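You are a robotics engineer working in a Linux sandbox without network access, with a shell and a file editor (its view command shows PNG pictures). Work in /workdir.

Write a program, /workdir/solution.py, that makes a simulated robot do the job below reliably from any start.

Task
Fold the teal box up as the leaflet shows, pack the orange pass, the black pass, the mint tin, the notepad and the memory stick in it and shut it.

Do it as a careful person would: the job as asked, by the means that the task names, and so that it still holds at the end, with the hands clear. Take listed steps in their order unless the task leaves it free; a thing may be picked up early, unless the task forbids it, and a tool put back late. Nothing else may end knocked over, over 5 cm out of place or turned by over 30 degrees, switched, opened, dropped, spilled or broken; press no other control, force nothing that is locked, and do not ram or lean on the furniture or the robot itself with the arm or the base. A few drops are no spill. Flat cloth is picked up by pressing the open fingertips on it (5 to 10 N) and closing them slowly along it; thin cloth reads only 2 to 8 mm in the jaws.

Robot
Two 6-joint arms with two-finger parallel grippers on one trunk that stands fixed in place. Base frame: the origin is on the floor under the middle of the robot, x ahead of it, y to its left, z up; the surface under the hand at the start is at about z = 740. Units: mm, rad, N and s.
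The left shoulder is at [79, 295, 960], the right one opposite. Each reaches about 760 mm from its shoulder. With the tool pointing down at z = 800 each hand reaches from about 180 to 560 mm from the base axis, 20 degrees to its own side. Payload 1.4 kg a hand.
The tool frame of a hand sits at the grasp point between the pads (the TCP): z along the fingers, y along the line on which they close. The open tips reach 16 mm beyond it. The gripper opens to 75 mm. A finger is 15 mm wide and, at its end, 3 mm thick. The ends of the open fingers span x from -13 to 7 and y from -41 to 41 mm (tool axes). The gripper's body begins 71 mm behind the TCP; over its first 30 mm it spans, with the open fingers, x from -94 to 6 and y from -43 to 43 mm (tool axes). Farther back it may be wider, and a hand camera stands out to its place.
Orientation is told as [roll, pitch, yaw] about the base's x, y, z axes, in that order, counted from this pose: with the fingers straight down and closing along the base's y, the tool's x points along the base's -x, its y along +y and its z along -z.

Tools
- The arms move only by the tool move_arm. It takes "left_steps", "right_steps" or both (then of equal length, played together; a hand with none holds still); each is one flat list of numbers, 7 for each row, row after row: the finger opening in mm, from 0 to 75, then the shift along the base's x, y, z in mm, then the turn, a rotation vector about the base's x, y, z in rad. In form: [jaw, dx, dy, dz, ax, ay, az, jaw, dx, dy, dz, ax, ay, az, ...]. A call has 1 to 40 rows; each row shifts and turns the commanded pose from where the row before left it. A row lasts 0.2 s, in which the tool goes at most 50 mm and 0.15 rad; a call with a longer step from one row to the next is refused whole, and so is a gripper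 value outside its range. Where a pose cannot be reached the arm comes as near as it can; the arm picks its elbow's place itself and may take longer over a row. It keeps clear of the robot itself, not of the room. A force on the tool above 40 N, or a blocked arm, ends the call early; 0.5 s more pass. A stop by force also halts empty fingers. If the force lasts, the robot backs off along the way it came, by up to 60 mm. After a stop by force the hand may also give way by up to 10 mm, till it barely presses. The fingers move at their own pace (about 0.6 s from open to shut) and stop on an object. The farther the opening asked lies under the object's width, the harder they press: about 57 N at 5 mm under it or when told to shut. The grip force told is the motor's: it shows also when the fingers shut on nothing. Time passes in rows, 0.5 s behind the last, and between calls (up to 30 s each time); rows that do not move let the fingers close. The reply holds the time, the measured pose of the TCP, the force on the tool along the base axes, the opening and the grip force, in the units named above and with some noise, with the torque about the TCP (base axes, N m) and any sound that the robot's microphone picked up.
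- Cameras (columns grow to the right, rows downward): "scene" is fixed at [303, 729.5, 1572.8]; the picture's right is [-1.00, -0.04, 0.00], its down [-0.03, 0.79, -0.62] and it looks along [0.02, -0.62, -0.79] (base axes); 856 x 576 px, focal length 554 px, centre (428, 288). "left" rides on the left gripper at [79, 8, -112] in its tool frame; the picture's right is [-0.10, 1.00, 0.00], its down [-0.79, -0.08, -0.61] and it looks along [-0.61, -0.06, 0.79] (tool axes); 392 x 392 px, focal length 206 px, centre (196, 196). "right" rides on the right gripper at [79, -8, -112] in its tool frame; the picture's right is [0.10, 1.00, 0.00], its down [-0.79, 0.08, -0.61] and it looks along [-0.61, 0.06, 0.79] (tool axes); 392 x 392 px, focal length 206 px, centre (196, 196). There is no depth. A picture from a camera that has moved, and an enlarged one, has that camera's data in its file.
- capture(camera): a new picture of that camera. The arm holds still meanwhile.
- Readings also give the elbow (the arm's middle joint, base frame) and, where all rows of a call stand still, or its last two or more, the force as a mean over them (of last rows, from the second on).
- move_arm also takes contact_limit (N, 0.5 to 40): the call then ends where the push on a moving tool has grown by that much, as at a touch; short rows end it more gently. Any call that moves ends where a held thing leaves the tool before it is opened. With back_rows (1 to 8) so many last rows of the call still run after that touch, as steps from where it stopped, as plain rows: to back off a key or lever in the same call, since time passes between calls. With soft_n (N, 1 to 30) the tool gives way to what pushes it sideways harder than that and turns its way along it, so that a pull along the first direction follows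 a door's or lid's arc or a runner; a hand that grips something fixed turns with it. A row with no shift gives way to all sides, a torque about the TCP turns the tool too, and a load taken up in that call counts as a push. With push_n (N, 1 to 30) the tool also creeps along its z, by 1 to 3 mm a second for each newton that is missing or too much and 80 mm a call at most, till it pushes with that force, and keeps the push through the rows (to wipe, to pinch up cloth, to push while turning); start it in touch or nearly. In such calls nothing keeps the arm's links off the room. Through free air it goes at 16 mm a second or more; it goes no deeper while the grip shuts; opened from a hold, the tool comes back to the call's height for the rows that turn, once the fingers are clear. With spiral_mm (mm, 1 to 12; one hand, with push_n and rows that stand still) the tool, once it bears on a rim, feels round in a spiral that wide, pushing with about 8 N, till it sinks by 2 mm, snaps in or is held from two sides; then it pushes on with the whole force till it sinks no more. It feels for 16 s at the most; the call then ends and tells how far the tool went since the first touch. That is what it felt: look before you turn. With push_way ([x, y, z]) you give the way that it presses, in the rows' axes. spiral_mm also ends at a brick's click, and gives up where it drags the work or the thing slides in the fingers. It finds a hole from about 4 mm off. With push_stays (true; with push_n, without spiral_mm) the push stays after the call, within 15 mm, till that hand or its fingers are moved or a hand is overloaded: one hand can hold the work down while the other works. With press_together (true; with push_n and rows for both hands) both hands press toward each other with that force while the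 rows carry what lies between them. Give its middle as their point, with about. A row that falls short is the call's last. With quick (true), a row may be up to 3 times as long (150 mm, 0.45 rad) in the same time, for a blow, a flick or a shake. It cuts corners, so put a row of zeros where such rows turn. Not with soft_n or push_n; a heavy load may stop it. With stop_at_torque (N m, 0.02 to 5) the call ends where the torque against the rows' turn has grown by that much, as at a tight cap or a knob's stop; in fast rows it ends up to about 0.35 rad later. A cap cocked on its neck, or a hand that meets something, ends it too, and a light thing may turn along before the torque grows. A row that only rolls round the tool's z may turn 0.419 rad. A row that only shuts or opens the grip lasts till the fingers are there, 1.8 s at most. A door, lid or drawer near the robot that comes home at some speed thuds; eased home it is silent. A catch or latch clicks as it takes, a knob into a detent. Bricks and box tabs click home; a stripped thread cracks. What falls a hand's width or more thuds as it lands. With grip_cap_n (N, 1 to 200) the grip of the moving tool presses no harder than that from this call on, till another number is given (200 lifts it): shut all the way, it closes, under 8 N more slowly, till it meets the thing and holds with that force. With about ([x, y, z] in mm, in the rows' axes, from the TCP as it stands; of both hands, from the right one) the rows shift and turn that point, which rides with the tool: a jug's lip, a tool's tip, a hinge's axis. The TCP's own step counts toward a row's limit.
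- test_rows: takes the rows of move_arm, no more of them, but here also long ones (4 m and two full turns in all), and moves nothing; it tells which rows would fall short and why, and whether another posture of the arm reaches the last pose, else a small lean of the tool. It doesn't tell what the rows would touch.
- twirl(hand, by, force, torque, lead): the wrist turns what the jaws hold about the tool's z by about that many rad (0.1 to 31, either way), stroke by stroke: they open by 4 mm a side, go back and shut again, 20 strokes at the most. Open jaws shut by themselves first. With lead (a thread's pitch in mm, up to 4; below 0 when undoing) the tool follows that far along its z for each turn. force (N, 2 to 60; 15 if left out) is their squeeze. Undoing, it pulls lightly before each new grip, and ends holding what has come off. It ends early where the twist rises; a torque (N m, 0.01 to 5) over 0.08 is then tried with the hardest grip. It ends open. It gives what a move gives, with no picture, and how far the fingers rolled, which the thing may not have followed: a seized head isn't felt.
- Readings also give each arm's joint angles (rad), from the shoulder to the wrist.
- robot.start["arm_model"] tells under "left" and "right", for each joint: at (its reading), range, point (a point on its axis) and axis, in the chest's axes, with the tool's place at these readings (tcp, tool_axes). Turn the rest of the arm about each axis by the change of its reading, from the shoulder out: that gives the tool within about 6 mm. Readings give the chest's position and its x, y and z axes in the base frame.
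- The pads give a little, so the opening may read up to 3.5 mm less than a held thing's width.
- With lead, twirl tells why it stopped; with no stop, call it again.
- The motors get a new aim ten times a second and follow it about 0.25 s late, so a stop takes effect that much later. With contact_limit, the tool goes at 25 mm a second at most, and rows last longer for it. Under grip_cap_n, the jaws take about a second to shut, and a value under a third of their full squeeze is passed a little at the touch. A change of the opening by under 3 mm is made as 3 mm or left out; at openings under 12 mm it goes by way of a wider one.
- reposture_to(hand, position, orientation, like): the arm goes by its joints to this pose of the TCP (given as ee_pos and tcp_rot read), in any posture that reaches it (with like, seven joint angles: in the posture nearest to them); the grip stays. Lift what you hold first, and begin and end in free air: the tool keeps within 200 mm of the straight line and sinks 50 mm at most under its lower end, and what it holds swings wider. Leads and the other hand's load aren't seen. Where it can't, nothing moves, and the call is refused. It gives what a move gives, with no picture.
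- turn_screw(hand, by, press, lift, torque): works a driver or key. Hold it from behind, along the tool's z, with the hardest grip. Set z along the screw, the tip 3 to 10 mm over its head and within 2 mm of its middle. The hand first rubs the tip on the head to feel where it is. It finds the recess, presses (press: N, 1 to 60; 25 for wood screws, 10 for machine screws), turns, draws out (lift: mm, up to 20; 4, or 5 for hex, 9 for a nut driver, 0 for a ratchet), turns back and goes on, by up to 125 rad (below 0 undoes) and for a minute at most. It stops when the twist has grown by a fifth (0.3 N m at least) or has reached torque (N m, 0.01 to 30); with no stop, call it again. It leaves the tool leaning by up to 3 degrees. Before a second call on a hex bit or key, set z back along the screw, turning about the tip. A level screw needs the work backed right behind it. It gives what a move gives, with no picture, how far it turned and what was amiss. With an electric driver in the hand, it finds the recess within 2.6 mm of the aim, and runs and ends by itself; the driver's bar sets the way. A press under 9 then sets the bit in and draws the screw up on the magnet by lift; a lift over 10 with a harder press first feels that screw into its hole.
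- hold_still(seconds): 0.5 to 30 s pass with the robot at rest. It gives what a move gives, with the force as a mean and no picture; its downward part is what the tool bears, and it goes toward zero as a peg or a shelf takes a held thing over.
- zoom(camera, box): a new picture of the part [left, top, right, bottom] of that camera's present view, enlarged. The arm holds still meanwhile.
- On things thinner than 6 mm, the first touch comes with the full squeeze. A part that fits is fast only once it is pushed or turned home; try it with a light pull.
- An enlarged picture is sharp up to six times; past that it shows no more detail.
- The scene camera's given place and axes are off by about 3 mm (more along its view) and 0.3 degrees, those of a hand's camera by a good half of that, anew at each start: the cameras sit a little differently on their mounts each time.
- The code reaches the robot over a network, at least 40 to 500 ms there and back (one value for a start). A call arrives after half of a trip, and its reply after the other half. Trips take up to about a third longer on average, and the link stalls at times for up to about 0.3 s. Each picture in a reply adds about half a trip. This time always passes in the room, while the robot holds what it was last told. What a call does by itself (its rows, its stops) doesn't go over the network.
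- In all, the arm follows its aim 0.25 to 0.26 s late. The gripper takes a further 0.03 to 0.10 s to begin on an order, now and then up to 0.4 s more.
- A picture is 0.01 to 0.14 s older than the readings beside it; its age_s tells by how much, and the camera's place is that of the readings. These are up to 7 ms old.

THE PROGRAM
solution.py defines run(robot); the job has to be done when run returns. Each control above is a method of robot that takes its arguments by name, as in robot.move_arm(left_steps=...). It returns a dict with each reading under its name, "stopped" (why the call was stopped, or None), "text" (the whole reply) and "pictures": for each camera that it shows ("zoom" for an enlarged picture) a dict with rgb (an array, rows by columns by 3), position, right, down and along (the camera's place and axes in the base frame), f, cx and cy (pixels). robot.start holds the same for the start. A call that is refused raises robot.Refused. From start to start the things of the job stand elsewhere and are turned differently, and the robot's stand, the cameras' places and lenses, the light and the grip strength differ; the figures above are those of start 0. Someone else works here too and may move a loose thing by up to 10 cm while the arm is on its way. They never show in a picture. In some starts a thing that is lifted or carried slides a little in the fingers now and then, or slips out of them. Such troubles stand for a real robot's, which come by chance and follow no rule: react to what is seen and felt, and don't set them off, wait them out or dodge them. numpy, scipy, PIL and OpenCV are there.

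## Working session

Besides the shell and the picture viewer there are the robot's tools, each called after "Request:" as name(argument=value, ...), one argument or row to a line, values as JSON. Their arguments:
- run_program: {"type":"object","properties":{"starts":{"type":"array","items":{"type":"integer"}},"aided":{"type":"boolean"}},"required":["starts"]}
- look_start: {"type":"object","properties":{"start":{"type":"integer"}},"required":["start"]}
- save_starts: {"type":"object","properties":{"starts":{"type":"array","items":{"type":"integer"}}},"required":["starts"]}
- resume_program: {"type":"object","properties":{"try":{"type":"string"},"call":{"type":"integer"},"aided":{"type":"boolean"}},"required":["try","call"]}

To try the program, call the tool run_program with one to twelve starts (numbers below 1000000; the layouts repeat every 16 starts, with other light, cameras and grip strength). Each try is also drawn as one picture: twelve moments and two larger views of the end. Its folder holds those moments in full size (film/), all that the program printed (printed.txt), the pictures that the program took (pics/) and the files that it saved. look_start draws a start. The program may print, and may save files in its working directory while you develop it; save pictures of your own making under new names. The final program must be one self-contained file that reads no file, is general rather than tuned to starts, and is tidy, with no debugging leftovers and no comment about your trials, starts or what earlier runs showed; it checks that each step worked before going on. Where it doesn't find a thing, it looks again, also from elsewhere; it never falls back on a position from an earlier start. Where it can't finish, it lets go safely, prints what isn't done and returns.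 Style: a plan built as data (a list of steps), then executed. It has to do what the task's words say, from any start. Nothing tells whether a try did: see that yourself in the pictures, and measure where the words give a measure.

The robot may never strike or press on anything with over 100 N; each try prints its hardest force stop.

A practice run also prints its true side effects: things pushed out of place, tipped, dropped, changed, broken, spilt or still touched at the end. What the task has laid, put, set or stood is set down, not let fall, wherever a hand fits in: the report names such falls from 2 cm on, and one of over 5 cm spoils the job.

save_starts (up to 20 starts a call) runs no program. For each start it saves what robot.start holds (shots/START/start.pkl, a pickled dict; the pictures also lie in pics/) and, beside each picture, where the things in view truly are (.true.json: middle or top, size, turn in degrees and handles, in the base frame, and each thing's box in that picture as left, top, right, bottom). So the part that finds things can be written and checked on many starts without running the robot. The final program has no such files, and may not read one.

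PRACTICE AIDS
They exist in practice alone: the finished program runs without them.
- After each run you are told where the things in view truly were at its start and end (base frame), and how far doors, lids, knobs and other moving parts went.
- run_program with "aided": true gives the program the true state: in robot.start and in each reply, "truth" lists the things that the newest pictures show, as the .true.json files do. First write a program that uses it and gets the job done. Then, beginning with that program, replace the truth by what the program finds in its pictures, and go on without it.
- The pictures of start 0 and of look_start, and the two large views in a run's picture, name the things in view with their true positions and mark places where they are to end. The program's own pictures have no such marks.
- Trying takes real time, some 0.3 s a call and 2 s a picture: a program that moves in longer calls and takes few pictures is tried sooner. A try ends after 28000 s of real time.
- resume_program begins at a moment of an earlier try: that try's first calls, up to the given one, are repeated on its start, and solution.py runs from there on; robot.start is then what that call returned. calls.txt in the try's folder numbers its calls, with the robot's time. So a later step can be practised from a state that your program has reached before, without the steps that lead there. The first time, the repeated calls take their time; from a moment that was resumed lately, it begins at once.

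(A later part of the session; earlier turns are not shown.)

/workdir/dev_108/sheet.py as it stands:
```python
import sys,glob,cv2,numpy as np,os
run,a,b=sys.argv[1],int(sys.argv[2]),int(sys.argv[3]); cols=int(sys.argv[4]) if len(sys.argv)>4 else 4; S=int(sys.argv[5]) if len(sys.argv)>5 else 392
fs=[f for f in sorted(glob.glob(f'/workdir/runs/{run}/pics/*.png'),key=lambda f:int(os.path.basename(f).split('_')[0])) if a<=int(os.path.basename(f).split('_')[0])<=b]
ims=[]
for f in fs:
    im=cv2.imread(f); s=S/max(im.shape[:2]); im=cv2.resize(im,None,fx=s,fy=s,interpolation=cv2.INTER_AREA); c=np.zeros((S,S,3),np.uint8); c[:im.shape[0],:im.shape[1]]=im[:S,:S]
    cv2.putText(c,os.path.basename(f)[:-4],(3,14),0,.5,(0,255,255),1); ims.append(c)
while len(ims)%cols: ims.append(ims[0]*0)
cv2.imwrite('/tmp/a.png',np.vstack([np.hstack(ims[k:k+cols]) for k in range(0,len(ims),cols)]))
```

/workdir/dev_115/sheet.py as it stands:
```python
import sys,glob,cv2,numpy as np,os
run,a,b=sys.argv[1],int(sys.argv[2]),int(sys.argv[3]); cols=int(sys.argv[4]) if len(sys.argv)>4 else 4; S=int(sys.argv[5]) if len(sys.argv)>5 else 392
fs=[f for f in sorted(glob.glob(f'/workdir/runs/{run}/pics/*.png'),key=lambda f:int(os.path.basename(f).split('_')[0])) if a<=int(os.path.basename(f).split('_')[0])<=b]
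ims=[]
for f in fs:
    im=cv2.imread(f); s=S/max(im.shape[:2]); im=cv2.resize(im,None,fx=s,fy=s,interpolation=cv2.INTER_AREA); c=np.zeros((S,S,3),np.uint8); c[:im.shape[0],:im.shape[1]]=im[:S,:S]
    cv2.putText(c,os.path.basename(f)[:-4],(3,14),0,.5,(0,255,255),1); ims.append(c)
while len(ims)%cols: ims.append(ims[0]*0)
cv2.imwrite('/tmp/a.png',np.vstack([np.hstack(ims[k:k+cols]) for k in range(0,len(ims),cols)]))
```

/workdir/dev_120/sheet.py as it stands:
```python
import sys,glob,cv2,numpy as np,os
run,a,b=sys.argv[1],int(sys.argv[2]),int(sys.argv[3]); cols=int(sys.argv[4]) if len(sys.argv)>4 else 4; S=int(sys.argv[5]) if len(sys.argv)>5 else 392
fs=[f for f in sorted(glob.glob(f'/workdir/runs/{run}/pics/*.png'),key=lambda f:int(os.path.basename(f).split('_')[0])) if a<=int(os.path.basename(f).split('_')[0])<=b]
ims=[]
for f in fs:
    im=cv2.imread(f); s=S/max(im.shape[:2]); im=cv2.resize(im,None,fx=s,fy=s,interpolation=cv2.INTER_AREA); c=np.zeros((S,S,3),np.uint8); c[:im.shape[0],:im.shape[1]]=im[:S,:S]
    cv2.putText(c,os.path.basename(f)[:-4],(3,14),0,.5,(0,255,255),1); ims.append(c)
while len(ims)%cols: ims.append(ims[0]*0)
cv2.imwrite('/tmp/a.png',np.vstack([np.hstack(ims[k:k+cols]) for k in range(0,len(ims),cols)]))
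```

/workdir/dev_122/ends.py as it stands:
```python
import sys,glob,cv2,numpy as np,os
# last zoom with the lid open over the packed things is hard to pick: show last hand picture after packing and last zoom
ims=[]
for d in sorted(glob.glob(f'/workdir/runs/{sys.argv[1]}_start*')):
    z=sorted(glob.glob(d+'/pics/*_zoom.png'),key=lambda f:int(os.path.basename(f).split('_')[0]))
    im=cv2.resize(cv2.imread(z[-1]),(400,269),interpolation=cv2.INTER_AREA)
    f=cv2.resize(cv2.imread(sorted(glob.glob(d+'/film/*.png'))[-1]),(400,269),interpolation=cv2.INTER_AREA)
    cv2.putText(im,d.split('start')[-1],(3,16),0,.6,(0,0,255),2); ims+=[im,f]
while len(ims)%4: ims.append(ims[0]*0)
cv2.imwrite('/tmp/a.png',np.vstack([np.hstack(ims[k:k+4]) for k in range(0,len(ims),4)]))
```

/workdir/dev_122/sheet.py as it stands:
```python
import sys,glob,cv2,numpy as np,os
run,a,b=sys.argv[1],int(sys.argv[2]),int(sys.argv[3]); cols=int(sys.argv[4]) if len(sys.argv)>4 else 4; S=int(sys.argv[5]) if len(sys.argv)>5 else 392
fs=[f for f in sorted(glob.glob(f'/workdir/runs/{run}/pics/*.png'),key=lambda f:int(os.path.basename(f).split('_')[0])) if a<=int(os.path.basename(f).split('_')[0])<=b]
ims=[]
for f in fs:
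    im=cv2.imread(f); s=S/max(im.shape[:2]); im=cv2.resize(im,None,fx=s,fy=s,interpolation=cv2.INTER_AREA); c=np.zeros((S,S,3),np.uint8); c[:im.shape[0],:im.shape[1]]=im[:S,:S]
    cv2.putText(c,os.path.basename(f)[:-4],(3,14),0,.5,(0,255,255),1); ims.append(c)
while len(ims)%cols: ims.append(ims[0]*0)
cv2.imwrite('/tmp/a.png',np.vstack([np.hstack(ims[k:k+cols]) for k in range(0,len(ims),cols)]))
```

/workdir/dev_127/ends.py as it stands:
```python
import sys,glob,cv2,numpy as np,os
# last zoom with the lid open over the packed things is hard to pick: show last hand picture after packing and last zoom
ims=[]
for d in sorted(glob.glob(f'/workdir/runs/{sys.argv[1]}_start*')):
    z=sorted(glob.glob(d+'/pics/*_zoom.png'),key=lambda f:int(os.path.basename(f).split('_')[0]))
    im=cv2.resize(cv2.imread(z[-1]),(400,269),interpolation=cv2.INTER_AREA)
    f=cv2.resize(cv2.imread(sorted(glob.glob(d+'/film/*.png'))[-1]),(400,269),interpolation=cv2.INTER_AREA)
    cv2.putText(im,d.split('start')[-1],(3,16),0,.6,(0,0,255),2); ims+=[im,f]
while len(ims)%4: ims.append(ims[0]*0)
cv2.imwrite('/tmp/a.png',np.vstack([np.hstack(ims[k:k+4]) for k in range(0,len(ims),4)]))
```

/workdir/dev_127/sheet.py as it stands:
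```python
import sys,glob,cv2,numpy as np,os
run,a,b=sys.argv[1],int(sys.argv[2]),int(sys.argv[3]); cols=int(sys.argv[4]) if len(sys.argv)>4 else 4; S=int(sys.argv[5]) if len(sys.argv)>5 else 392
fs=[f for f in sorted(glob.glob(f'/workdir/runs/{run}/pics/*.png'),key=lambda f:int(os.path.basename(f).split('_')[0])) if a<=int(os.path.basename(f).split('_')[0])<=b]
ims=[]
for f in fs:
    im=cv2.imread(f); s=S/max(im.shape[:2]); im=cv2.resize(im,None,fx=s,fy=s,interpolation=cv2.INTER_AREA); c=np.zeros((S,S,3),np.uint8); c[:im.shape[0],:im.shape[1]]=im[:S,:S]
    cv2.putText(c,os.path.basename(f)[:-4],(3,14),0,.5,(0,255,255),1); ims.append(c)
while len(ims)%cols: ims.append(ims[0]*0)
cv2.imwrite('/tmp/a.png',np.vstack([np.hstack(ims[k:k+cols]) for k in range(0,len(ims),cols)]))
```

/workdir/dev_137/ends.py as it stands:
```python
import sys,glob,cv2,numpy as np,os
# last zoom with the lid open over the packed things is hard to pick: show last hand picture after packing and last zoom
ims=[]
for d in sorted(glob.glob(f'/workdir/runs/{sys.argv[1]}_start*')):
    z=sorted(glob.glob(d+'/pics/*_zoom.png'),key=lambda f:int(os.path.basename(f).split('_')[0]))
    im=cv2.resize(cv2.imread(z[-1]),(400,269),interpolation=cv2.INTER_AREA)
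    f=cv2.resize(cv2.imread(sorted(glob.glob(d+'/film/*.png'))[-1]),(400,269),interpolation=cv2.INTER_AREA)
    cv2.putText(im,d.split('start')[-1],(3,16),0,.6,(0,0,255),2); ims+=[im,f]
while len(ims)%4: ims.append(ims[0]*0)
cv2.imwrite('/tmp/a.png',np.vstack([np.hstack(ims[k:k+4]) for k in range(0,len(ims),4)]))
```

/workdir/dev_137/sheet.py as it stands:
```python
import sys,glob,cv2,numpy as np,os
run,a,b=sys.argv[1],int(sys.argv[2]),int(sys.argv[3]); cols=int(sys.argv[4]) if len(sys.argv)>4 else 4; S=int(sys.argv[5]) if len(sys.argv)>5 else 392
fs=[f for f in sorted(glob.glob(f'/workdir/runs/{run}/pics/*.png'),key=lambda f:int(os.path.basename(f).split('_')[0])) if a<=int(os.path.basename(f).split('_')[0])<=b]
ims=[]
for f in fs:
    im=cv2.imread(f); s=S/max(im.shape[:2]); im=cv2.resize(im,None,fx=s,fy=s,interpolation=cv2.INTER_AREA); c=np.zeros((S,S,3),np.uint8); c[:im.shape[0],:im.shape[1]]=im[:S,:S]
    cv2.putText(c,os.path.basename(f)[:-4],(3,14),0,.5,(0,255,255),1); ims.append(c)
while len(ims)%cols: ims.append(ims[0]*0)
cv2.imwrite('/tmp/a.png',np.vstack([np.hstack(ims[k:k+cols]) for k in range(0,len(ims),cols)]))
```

```bash
cd /workdir; for d in runs/138_*; do echo $d: $(cat $d/printed.txt | head -3); done; cd dev; python3 packed.py 138; cp /tmp/a.png /tmp/packed138.png; python3 ends.py 138; cp /tmp/a.png /tmp/ends138.png; cd ..; cmp solution.py runs/138_start477/solution.py && echo same; grep -n "open(\|import \|print(\|truth\|# DEV\|say(\|imwrite\|pickle" solution.py; grep -n "#" solution.py | cut -c1-170
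```

```text
runs/138_start458:
runs/138_start459:
runs/138_start460:
runs/138_start461:
runs/138_start463:
runs/138_start470:
runs/138_start474:
runs/138_start475:
runs/138_start476:
runs/138_start477:
runs/138_start478:
runs/138_start484:
same
10:import contextlib
11:import copy
12:import functools
13:import itertools
14:import re
15:from dataclasses import dataclass
16:from typing import NamedTuple
18:import cv2
19:import numpy as np
20:from numpy.lib.stride_tricks import sliding_window_view
21:from scipy.optimize import least_squares
22:from scipy.spatial.distance import cdist
23:from scipy.spatial.transform import Rotation
609:def footprint(name, frame):
637:                and min(box.distances(footprint(name, frame)).min() for box in boxes) < margin]
1702:        things = {name: footprint(name, frame) for name, frame in room.things.items() if frame[2, 3] == TABLE}
1788:            points = footprint(name, frame)
1833:        load = put(inv(take.pose), footprint(name, room.things[name]))
2222:        u, v, _ = put(inv(room.box.frame), footprint(self.name, room.things[self.name])).T
2227:            points = footprint(self.name, self.goals(frame)[0][0])
2405:        print(f"Not done: {', '.join(f'{type(step).__name__} {step.name}' for step in plan)}; {trouble}.")
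34:# ---------------------------------------------------------------- geometry
153:# ---------------------------------------------------------------- pictures
193:# ---------------------------------------------------------------- arms
204:    # joint zeros, shift and lean of the shoulder, shift and turn of the camera, more sag in joints 2 to 4
423:# ---------------------------------------------------------------- the box
433:# Each panel: its parent, the middle of its crease and its heading in the parent's axes, and its outline in its own
434:# axes (x away from the crease, z toward the inside of the box).
521:# ---------------------------------------------------------------- keeping clear
536:# The closed fingers' edges: x and half thickness at each z of the tool.
651:# ---------------------------------------------------------------- choosing and making moves
654:# back, aside and up, and how far the shoulder lifts the whole arm (rad)
861:# ---------------------------------------------------------------- seeing the box in any state
1082:# ---------------------------------------------------------------- finding the blank and the leaflet, and the robot's own errors
1174:# ---------------------------------------------------------------- finding the loose things and the leaflet
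1176:# Each thing's hue (None for black), and the blocks of it that have this colour: lowest and highest corner.
1197:                # Lettering may cut a bay into a plain block's patch.
1254:# ---------------------------------------------------------------- looking
1459:# ---------------------------------------------------------------- ways to work on the box
1614:    # the jaws' yaw, where the fingertips go, the width, a dislike
1659:# ---------------------------------------------------------------- getting the box and the hands ready
1868:            # A poor match can only confirm the place; failing that, it takes two close looks that agree.
1885:# ---------------------------------------------------------------- the steps
2073:        # the front wall's angle, the bend of its top, the spot on the inner wall, the tool's lean, the other finger's gap and its push
2091:            # the fingertips' place and height, their swing outward and along the wall, the pace, the jaws
2173:        # The fingertips have to get under the lid's end, so they aim low.
2278:        # the fingertips' place before the front wall and their height, their push, their pace
2374:# A step that comes a second time is looked at afresh, and done again only if it has come undone.
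```

View /tmp/packed138.png

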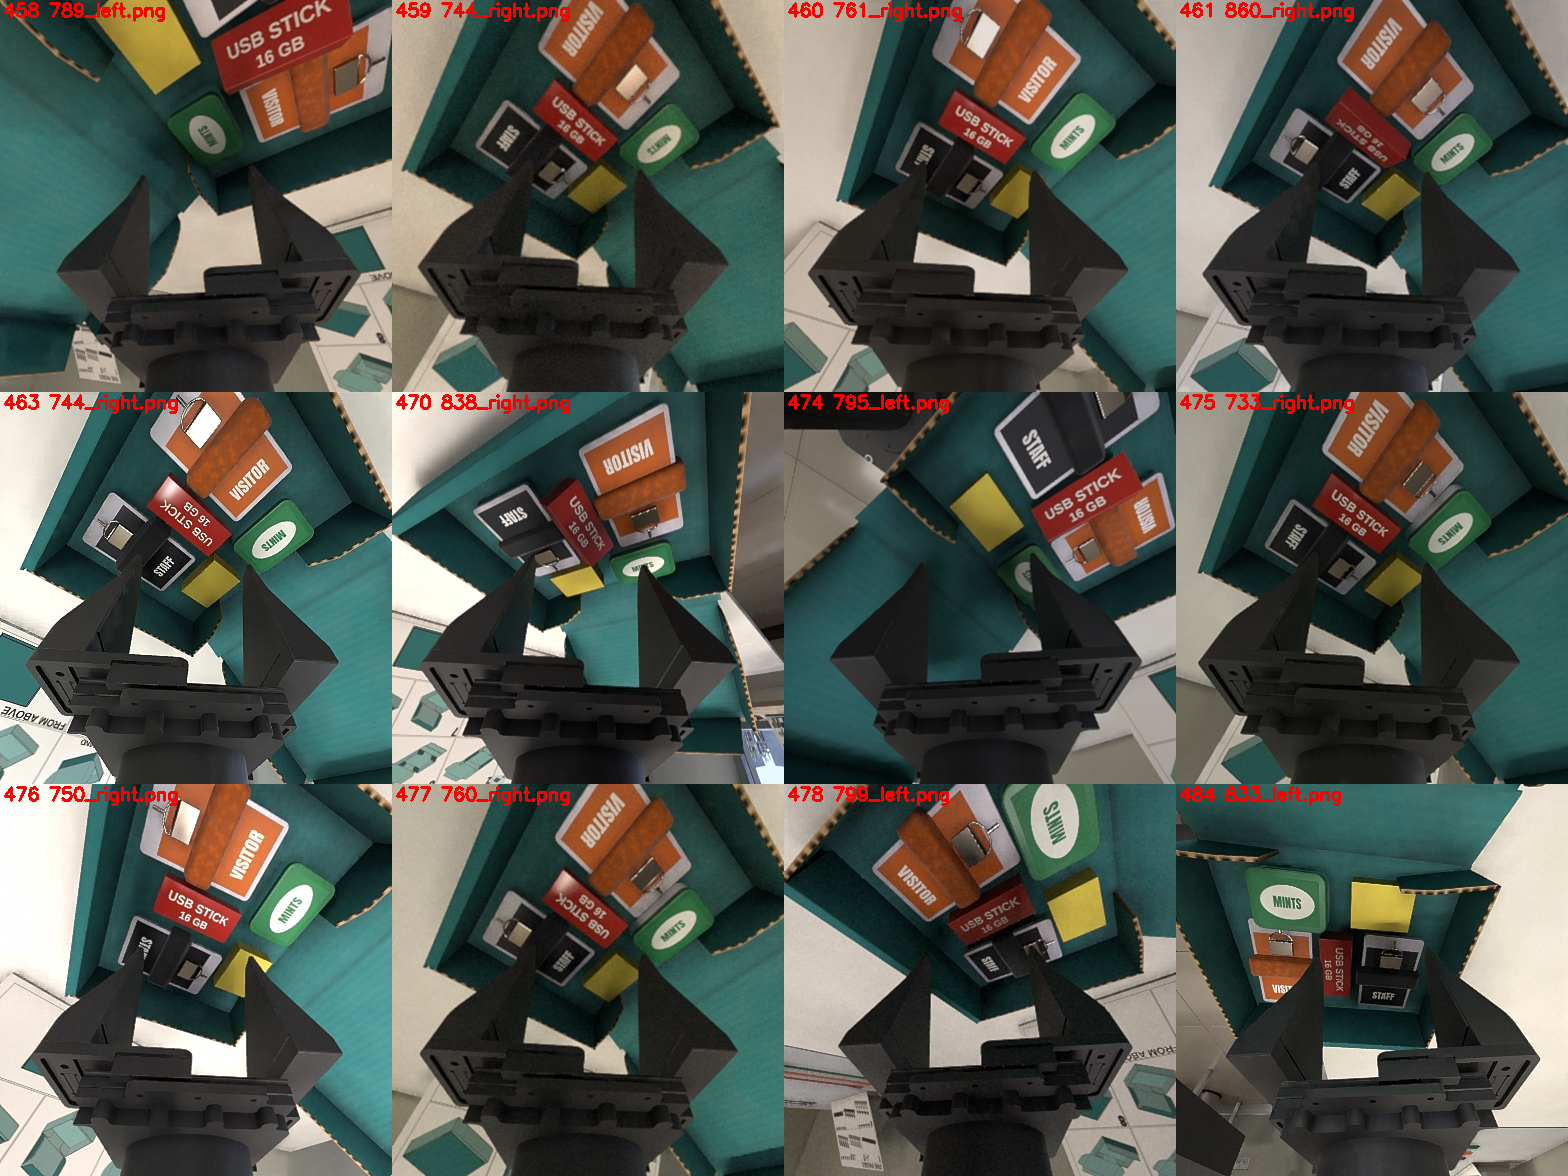

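View /tmp/ends138.png

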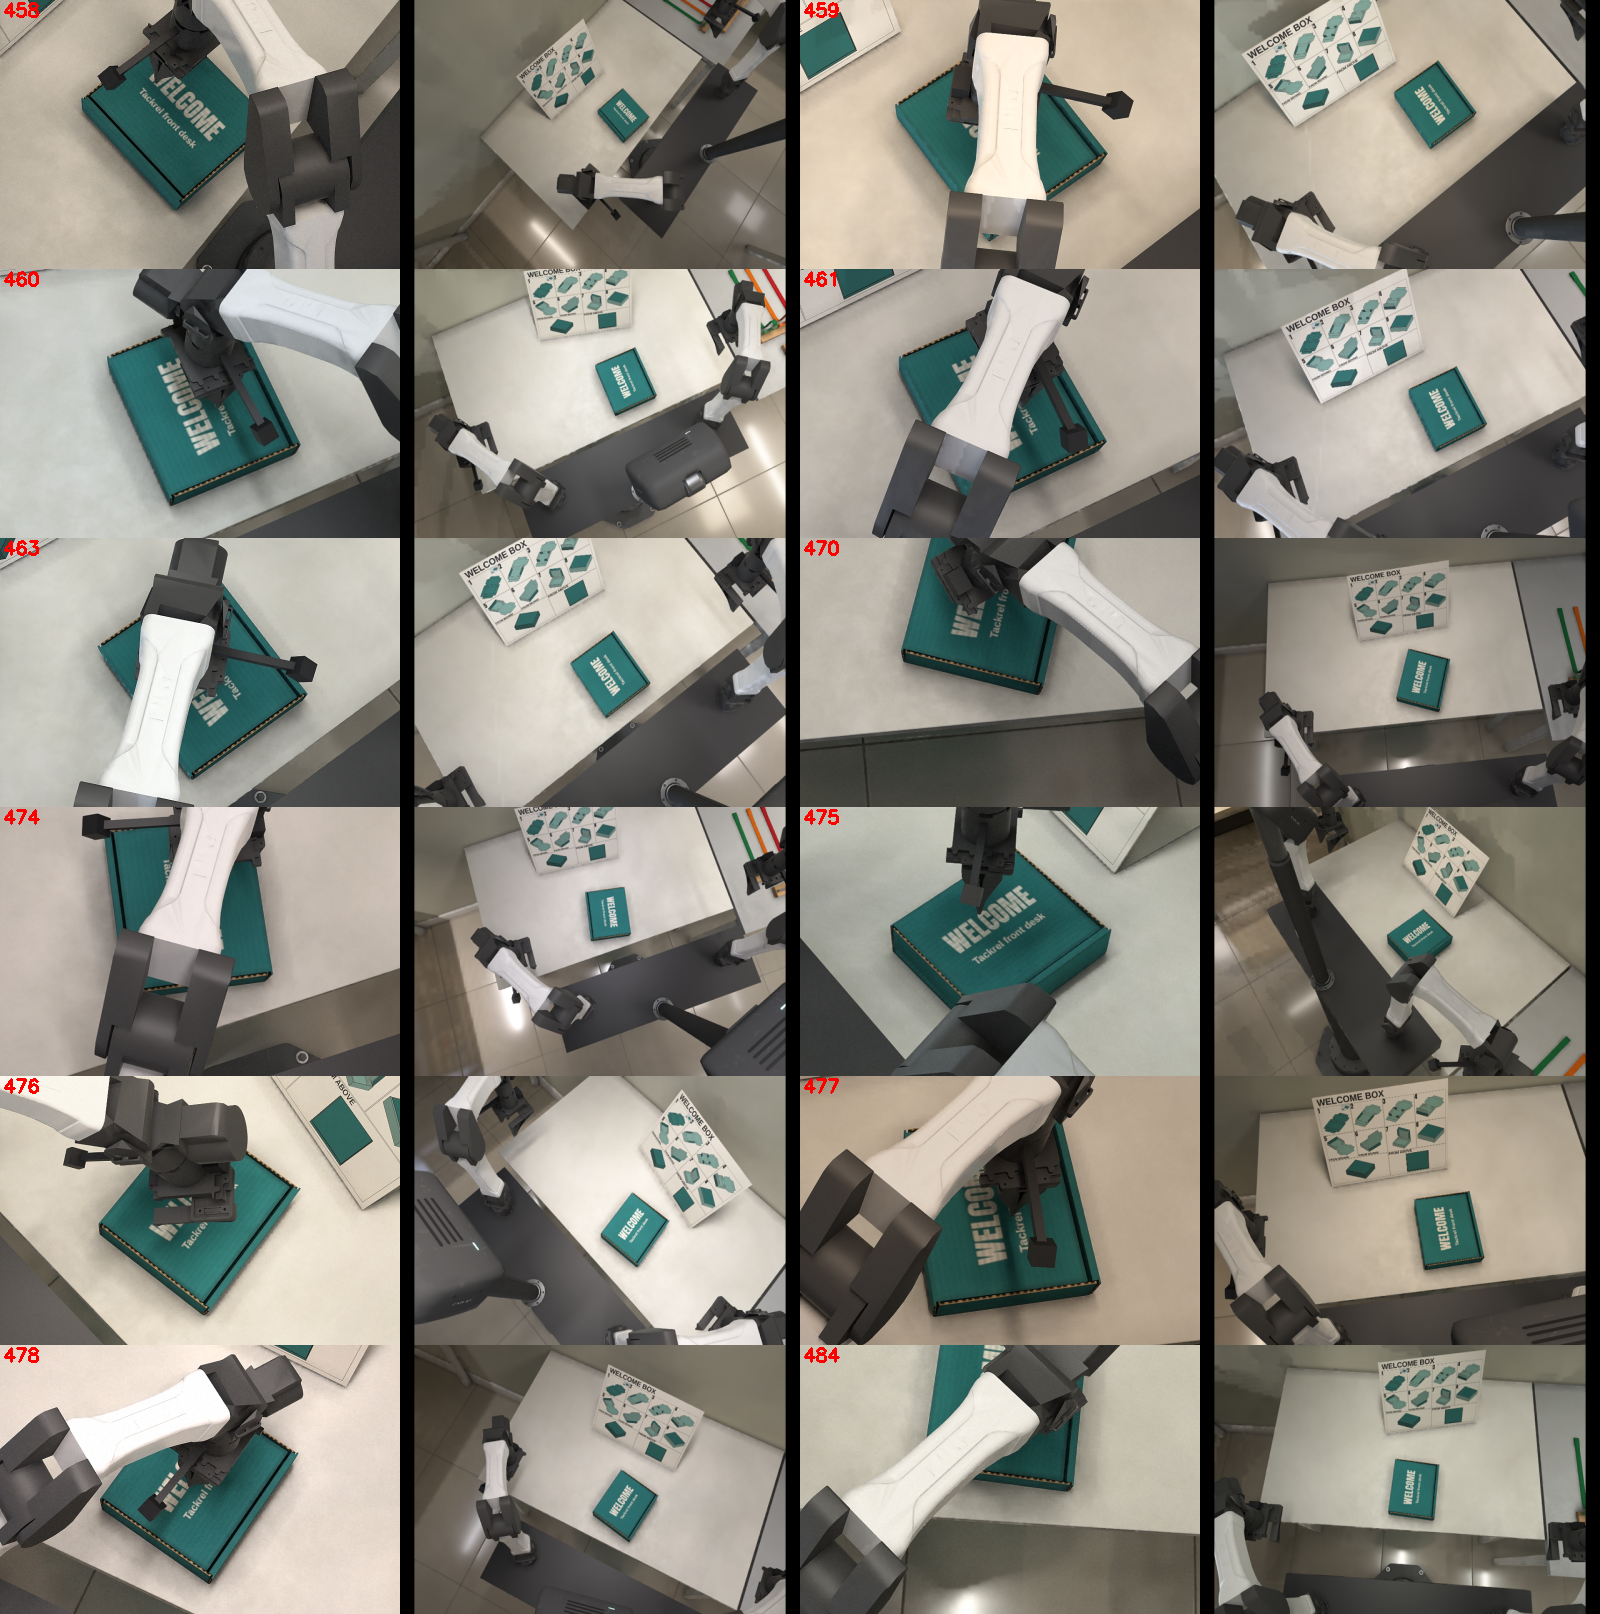

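```bash
cd /workdir/dev; python3 sheet.py 138_start474 790 900 6 300; sed -n 1,9p ../solution.py; python3 -m py_compile ../solution.py && cmp ../solution.py ../solution_137.py && echo final-ok; grep -v -E "^[0-9]+ [0-9.]+ s [a-z_]+$" ../runs/138_start476/calls.txt | head
```

```text
"""Folds the teal box up, packs the five things in it and shuts it.

The program first finds the flat box and learns the errors of its arms and cameras from pictures of it. Then it works through
PLAN, at the end of this file. For each step it picks the stroke that leaves the arms most room (sliding the box if need be),
makes it, and looks at the result; a step that fell short is done again.

Lengths are in mm, forces in N and the creases' angles in degrees. A pose or a frame is a 4 x 4 matrix in the base's axes.
"""

final-ok
```

View /tmp/a.png

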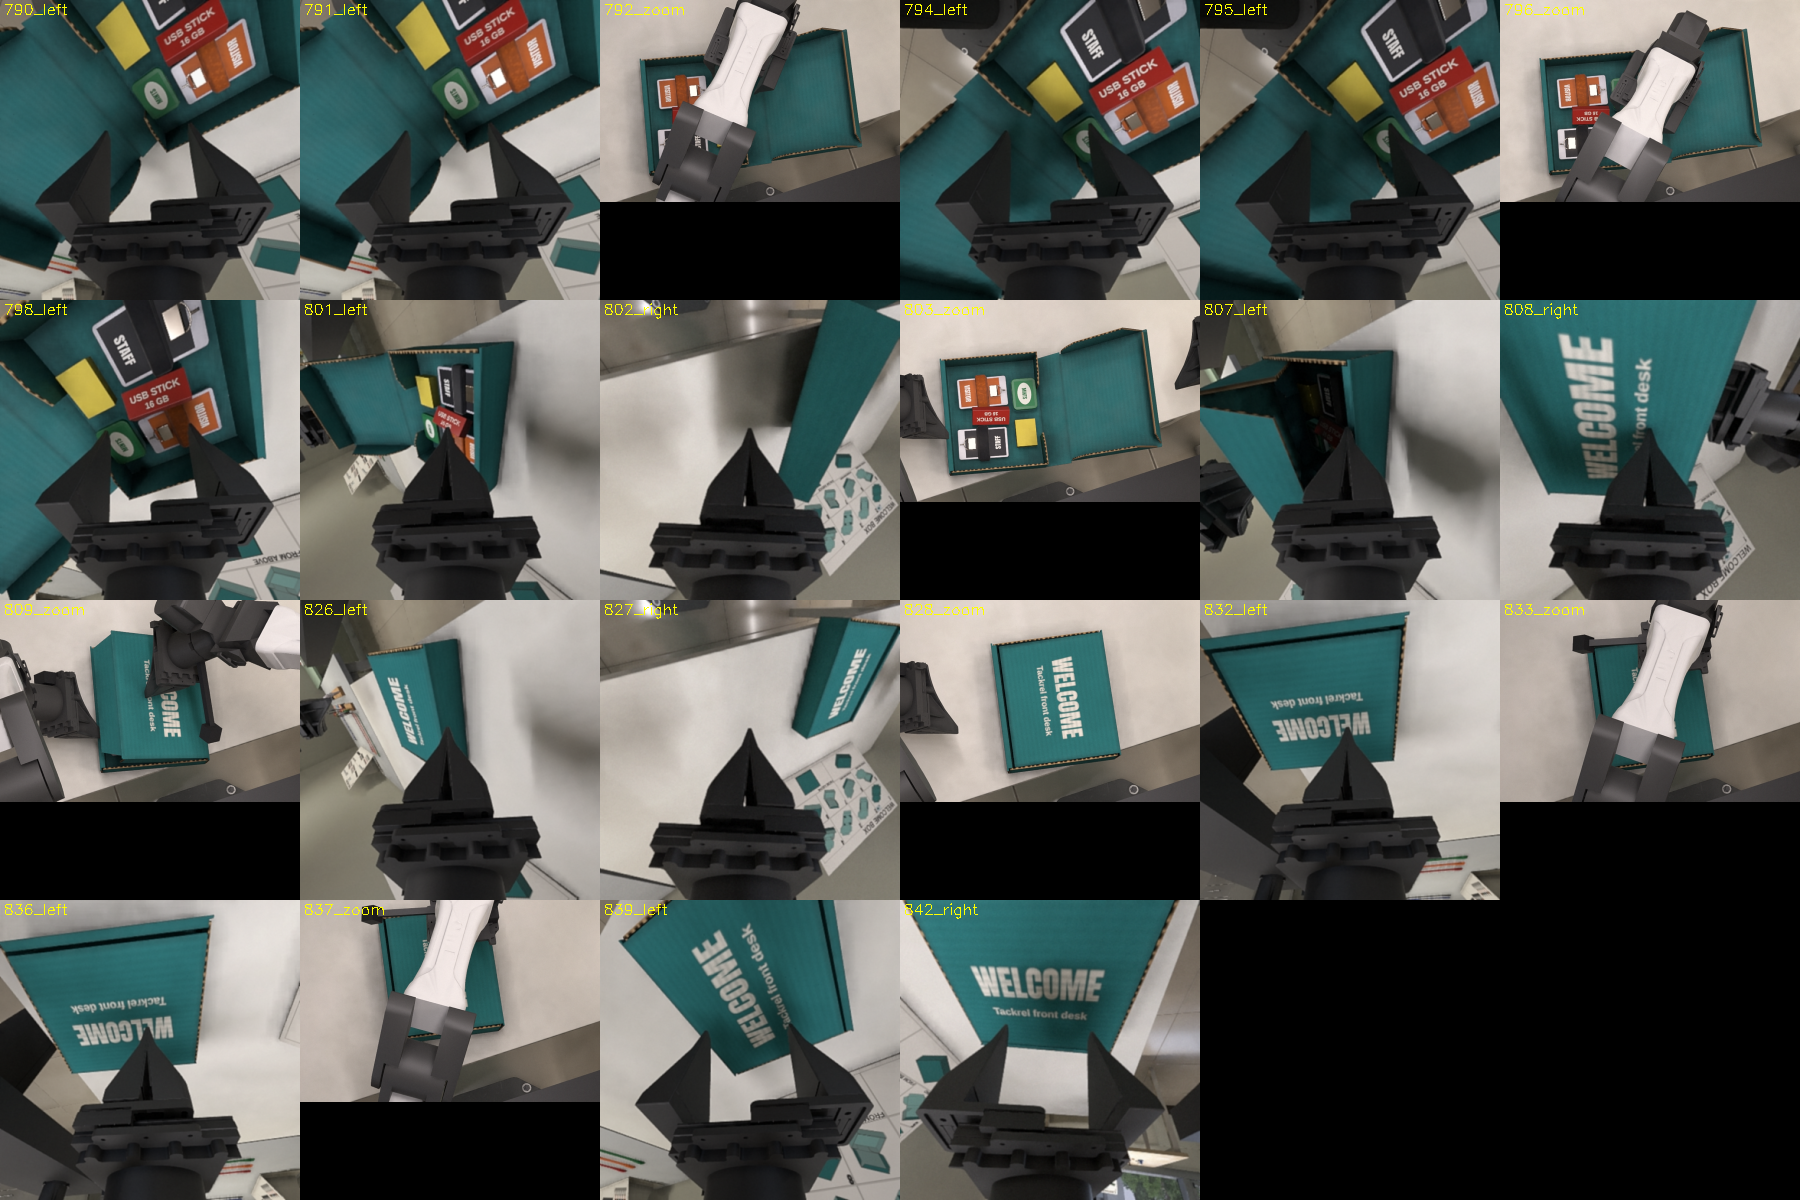

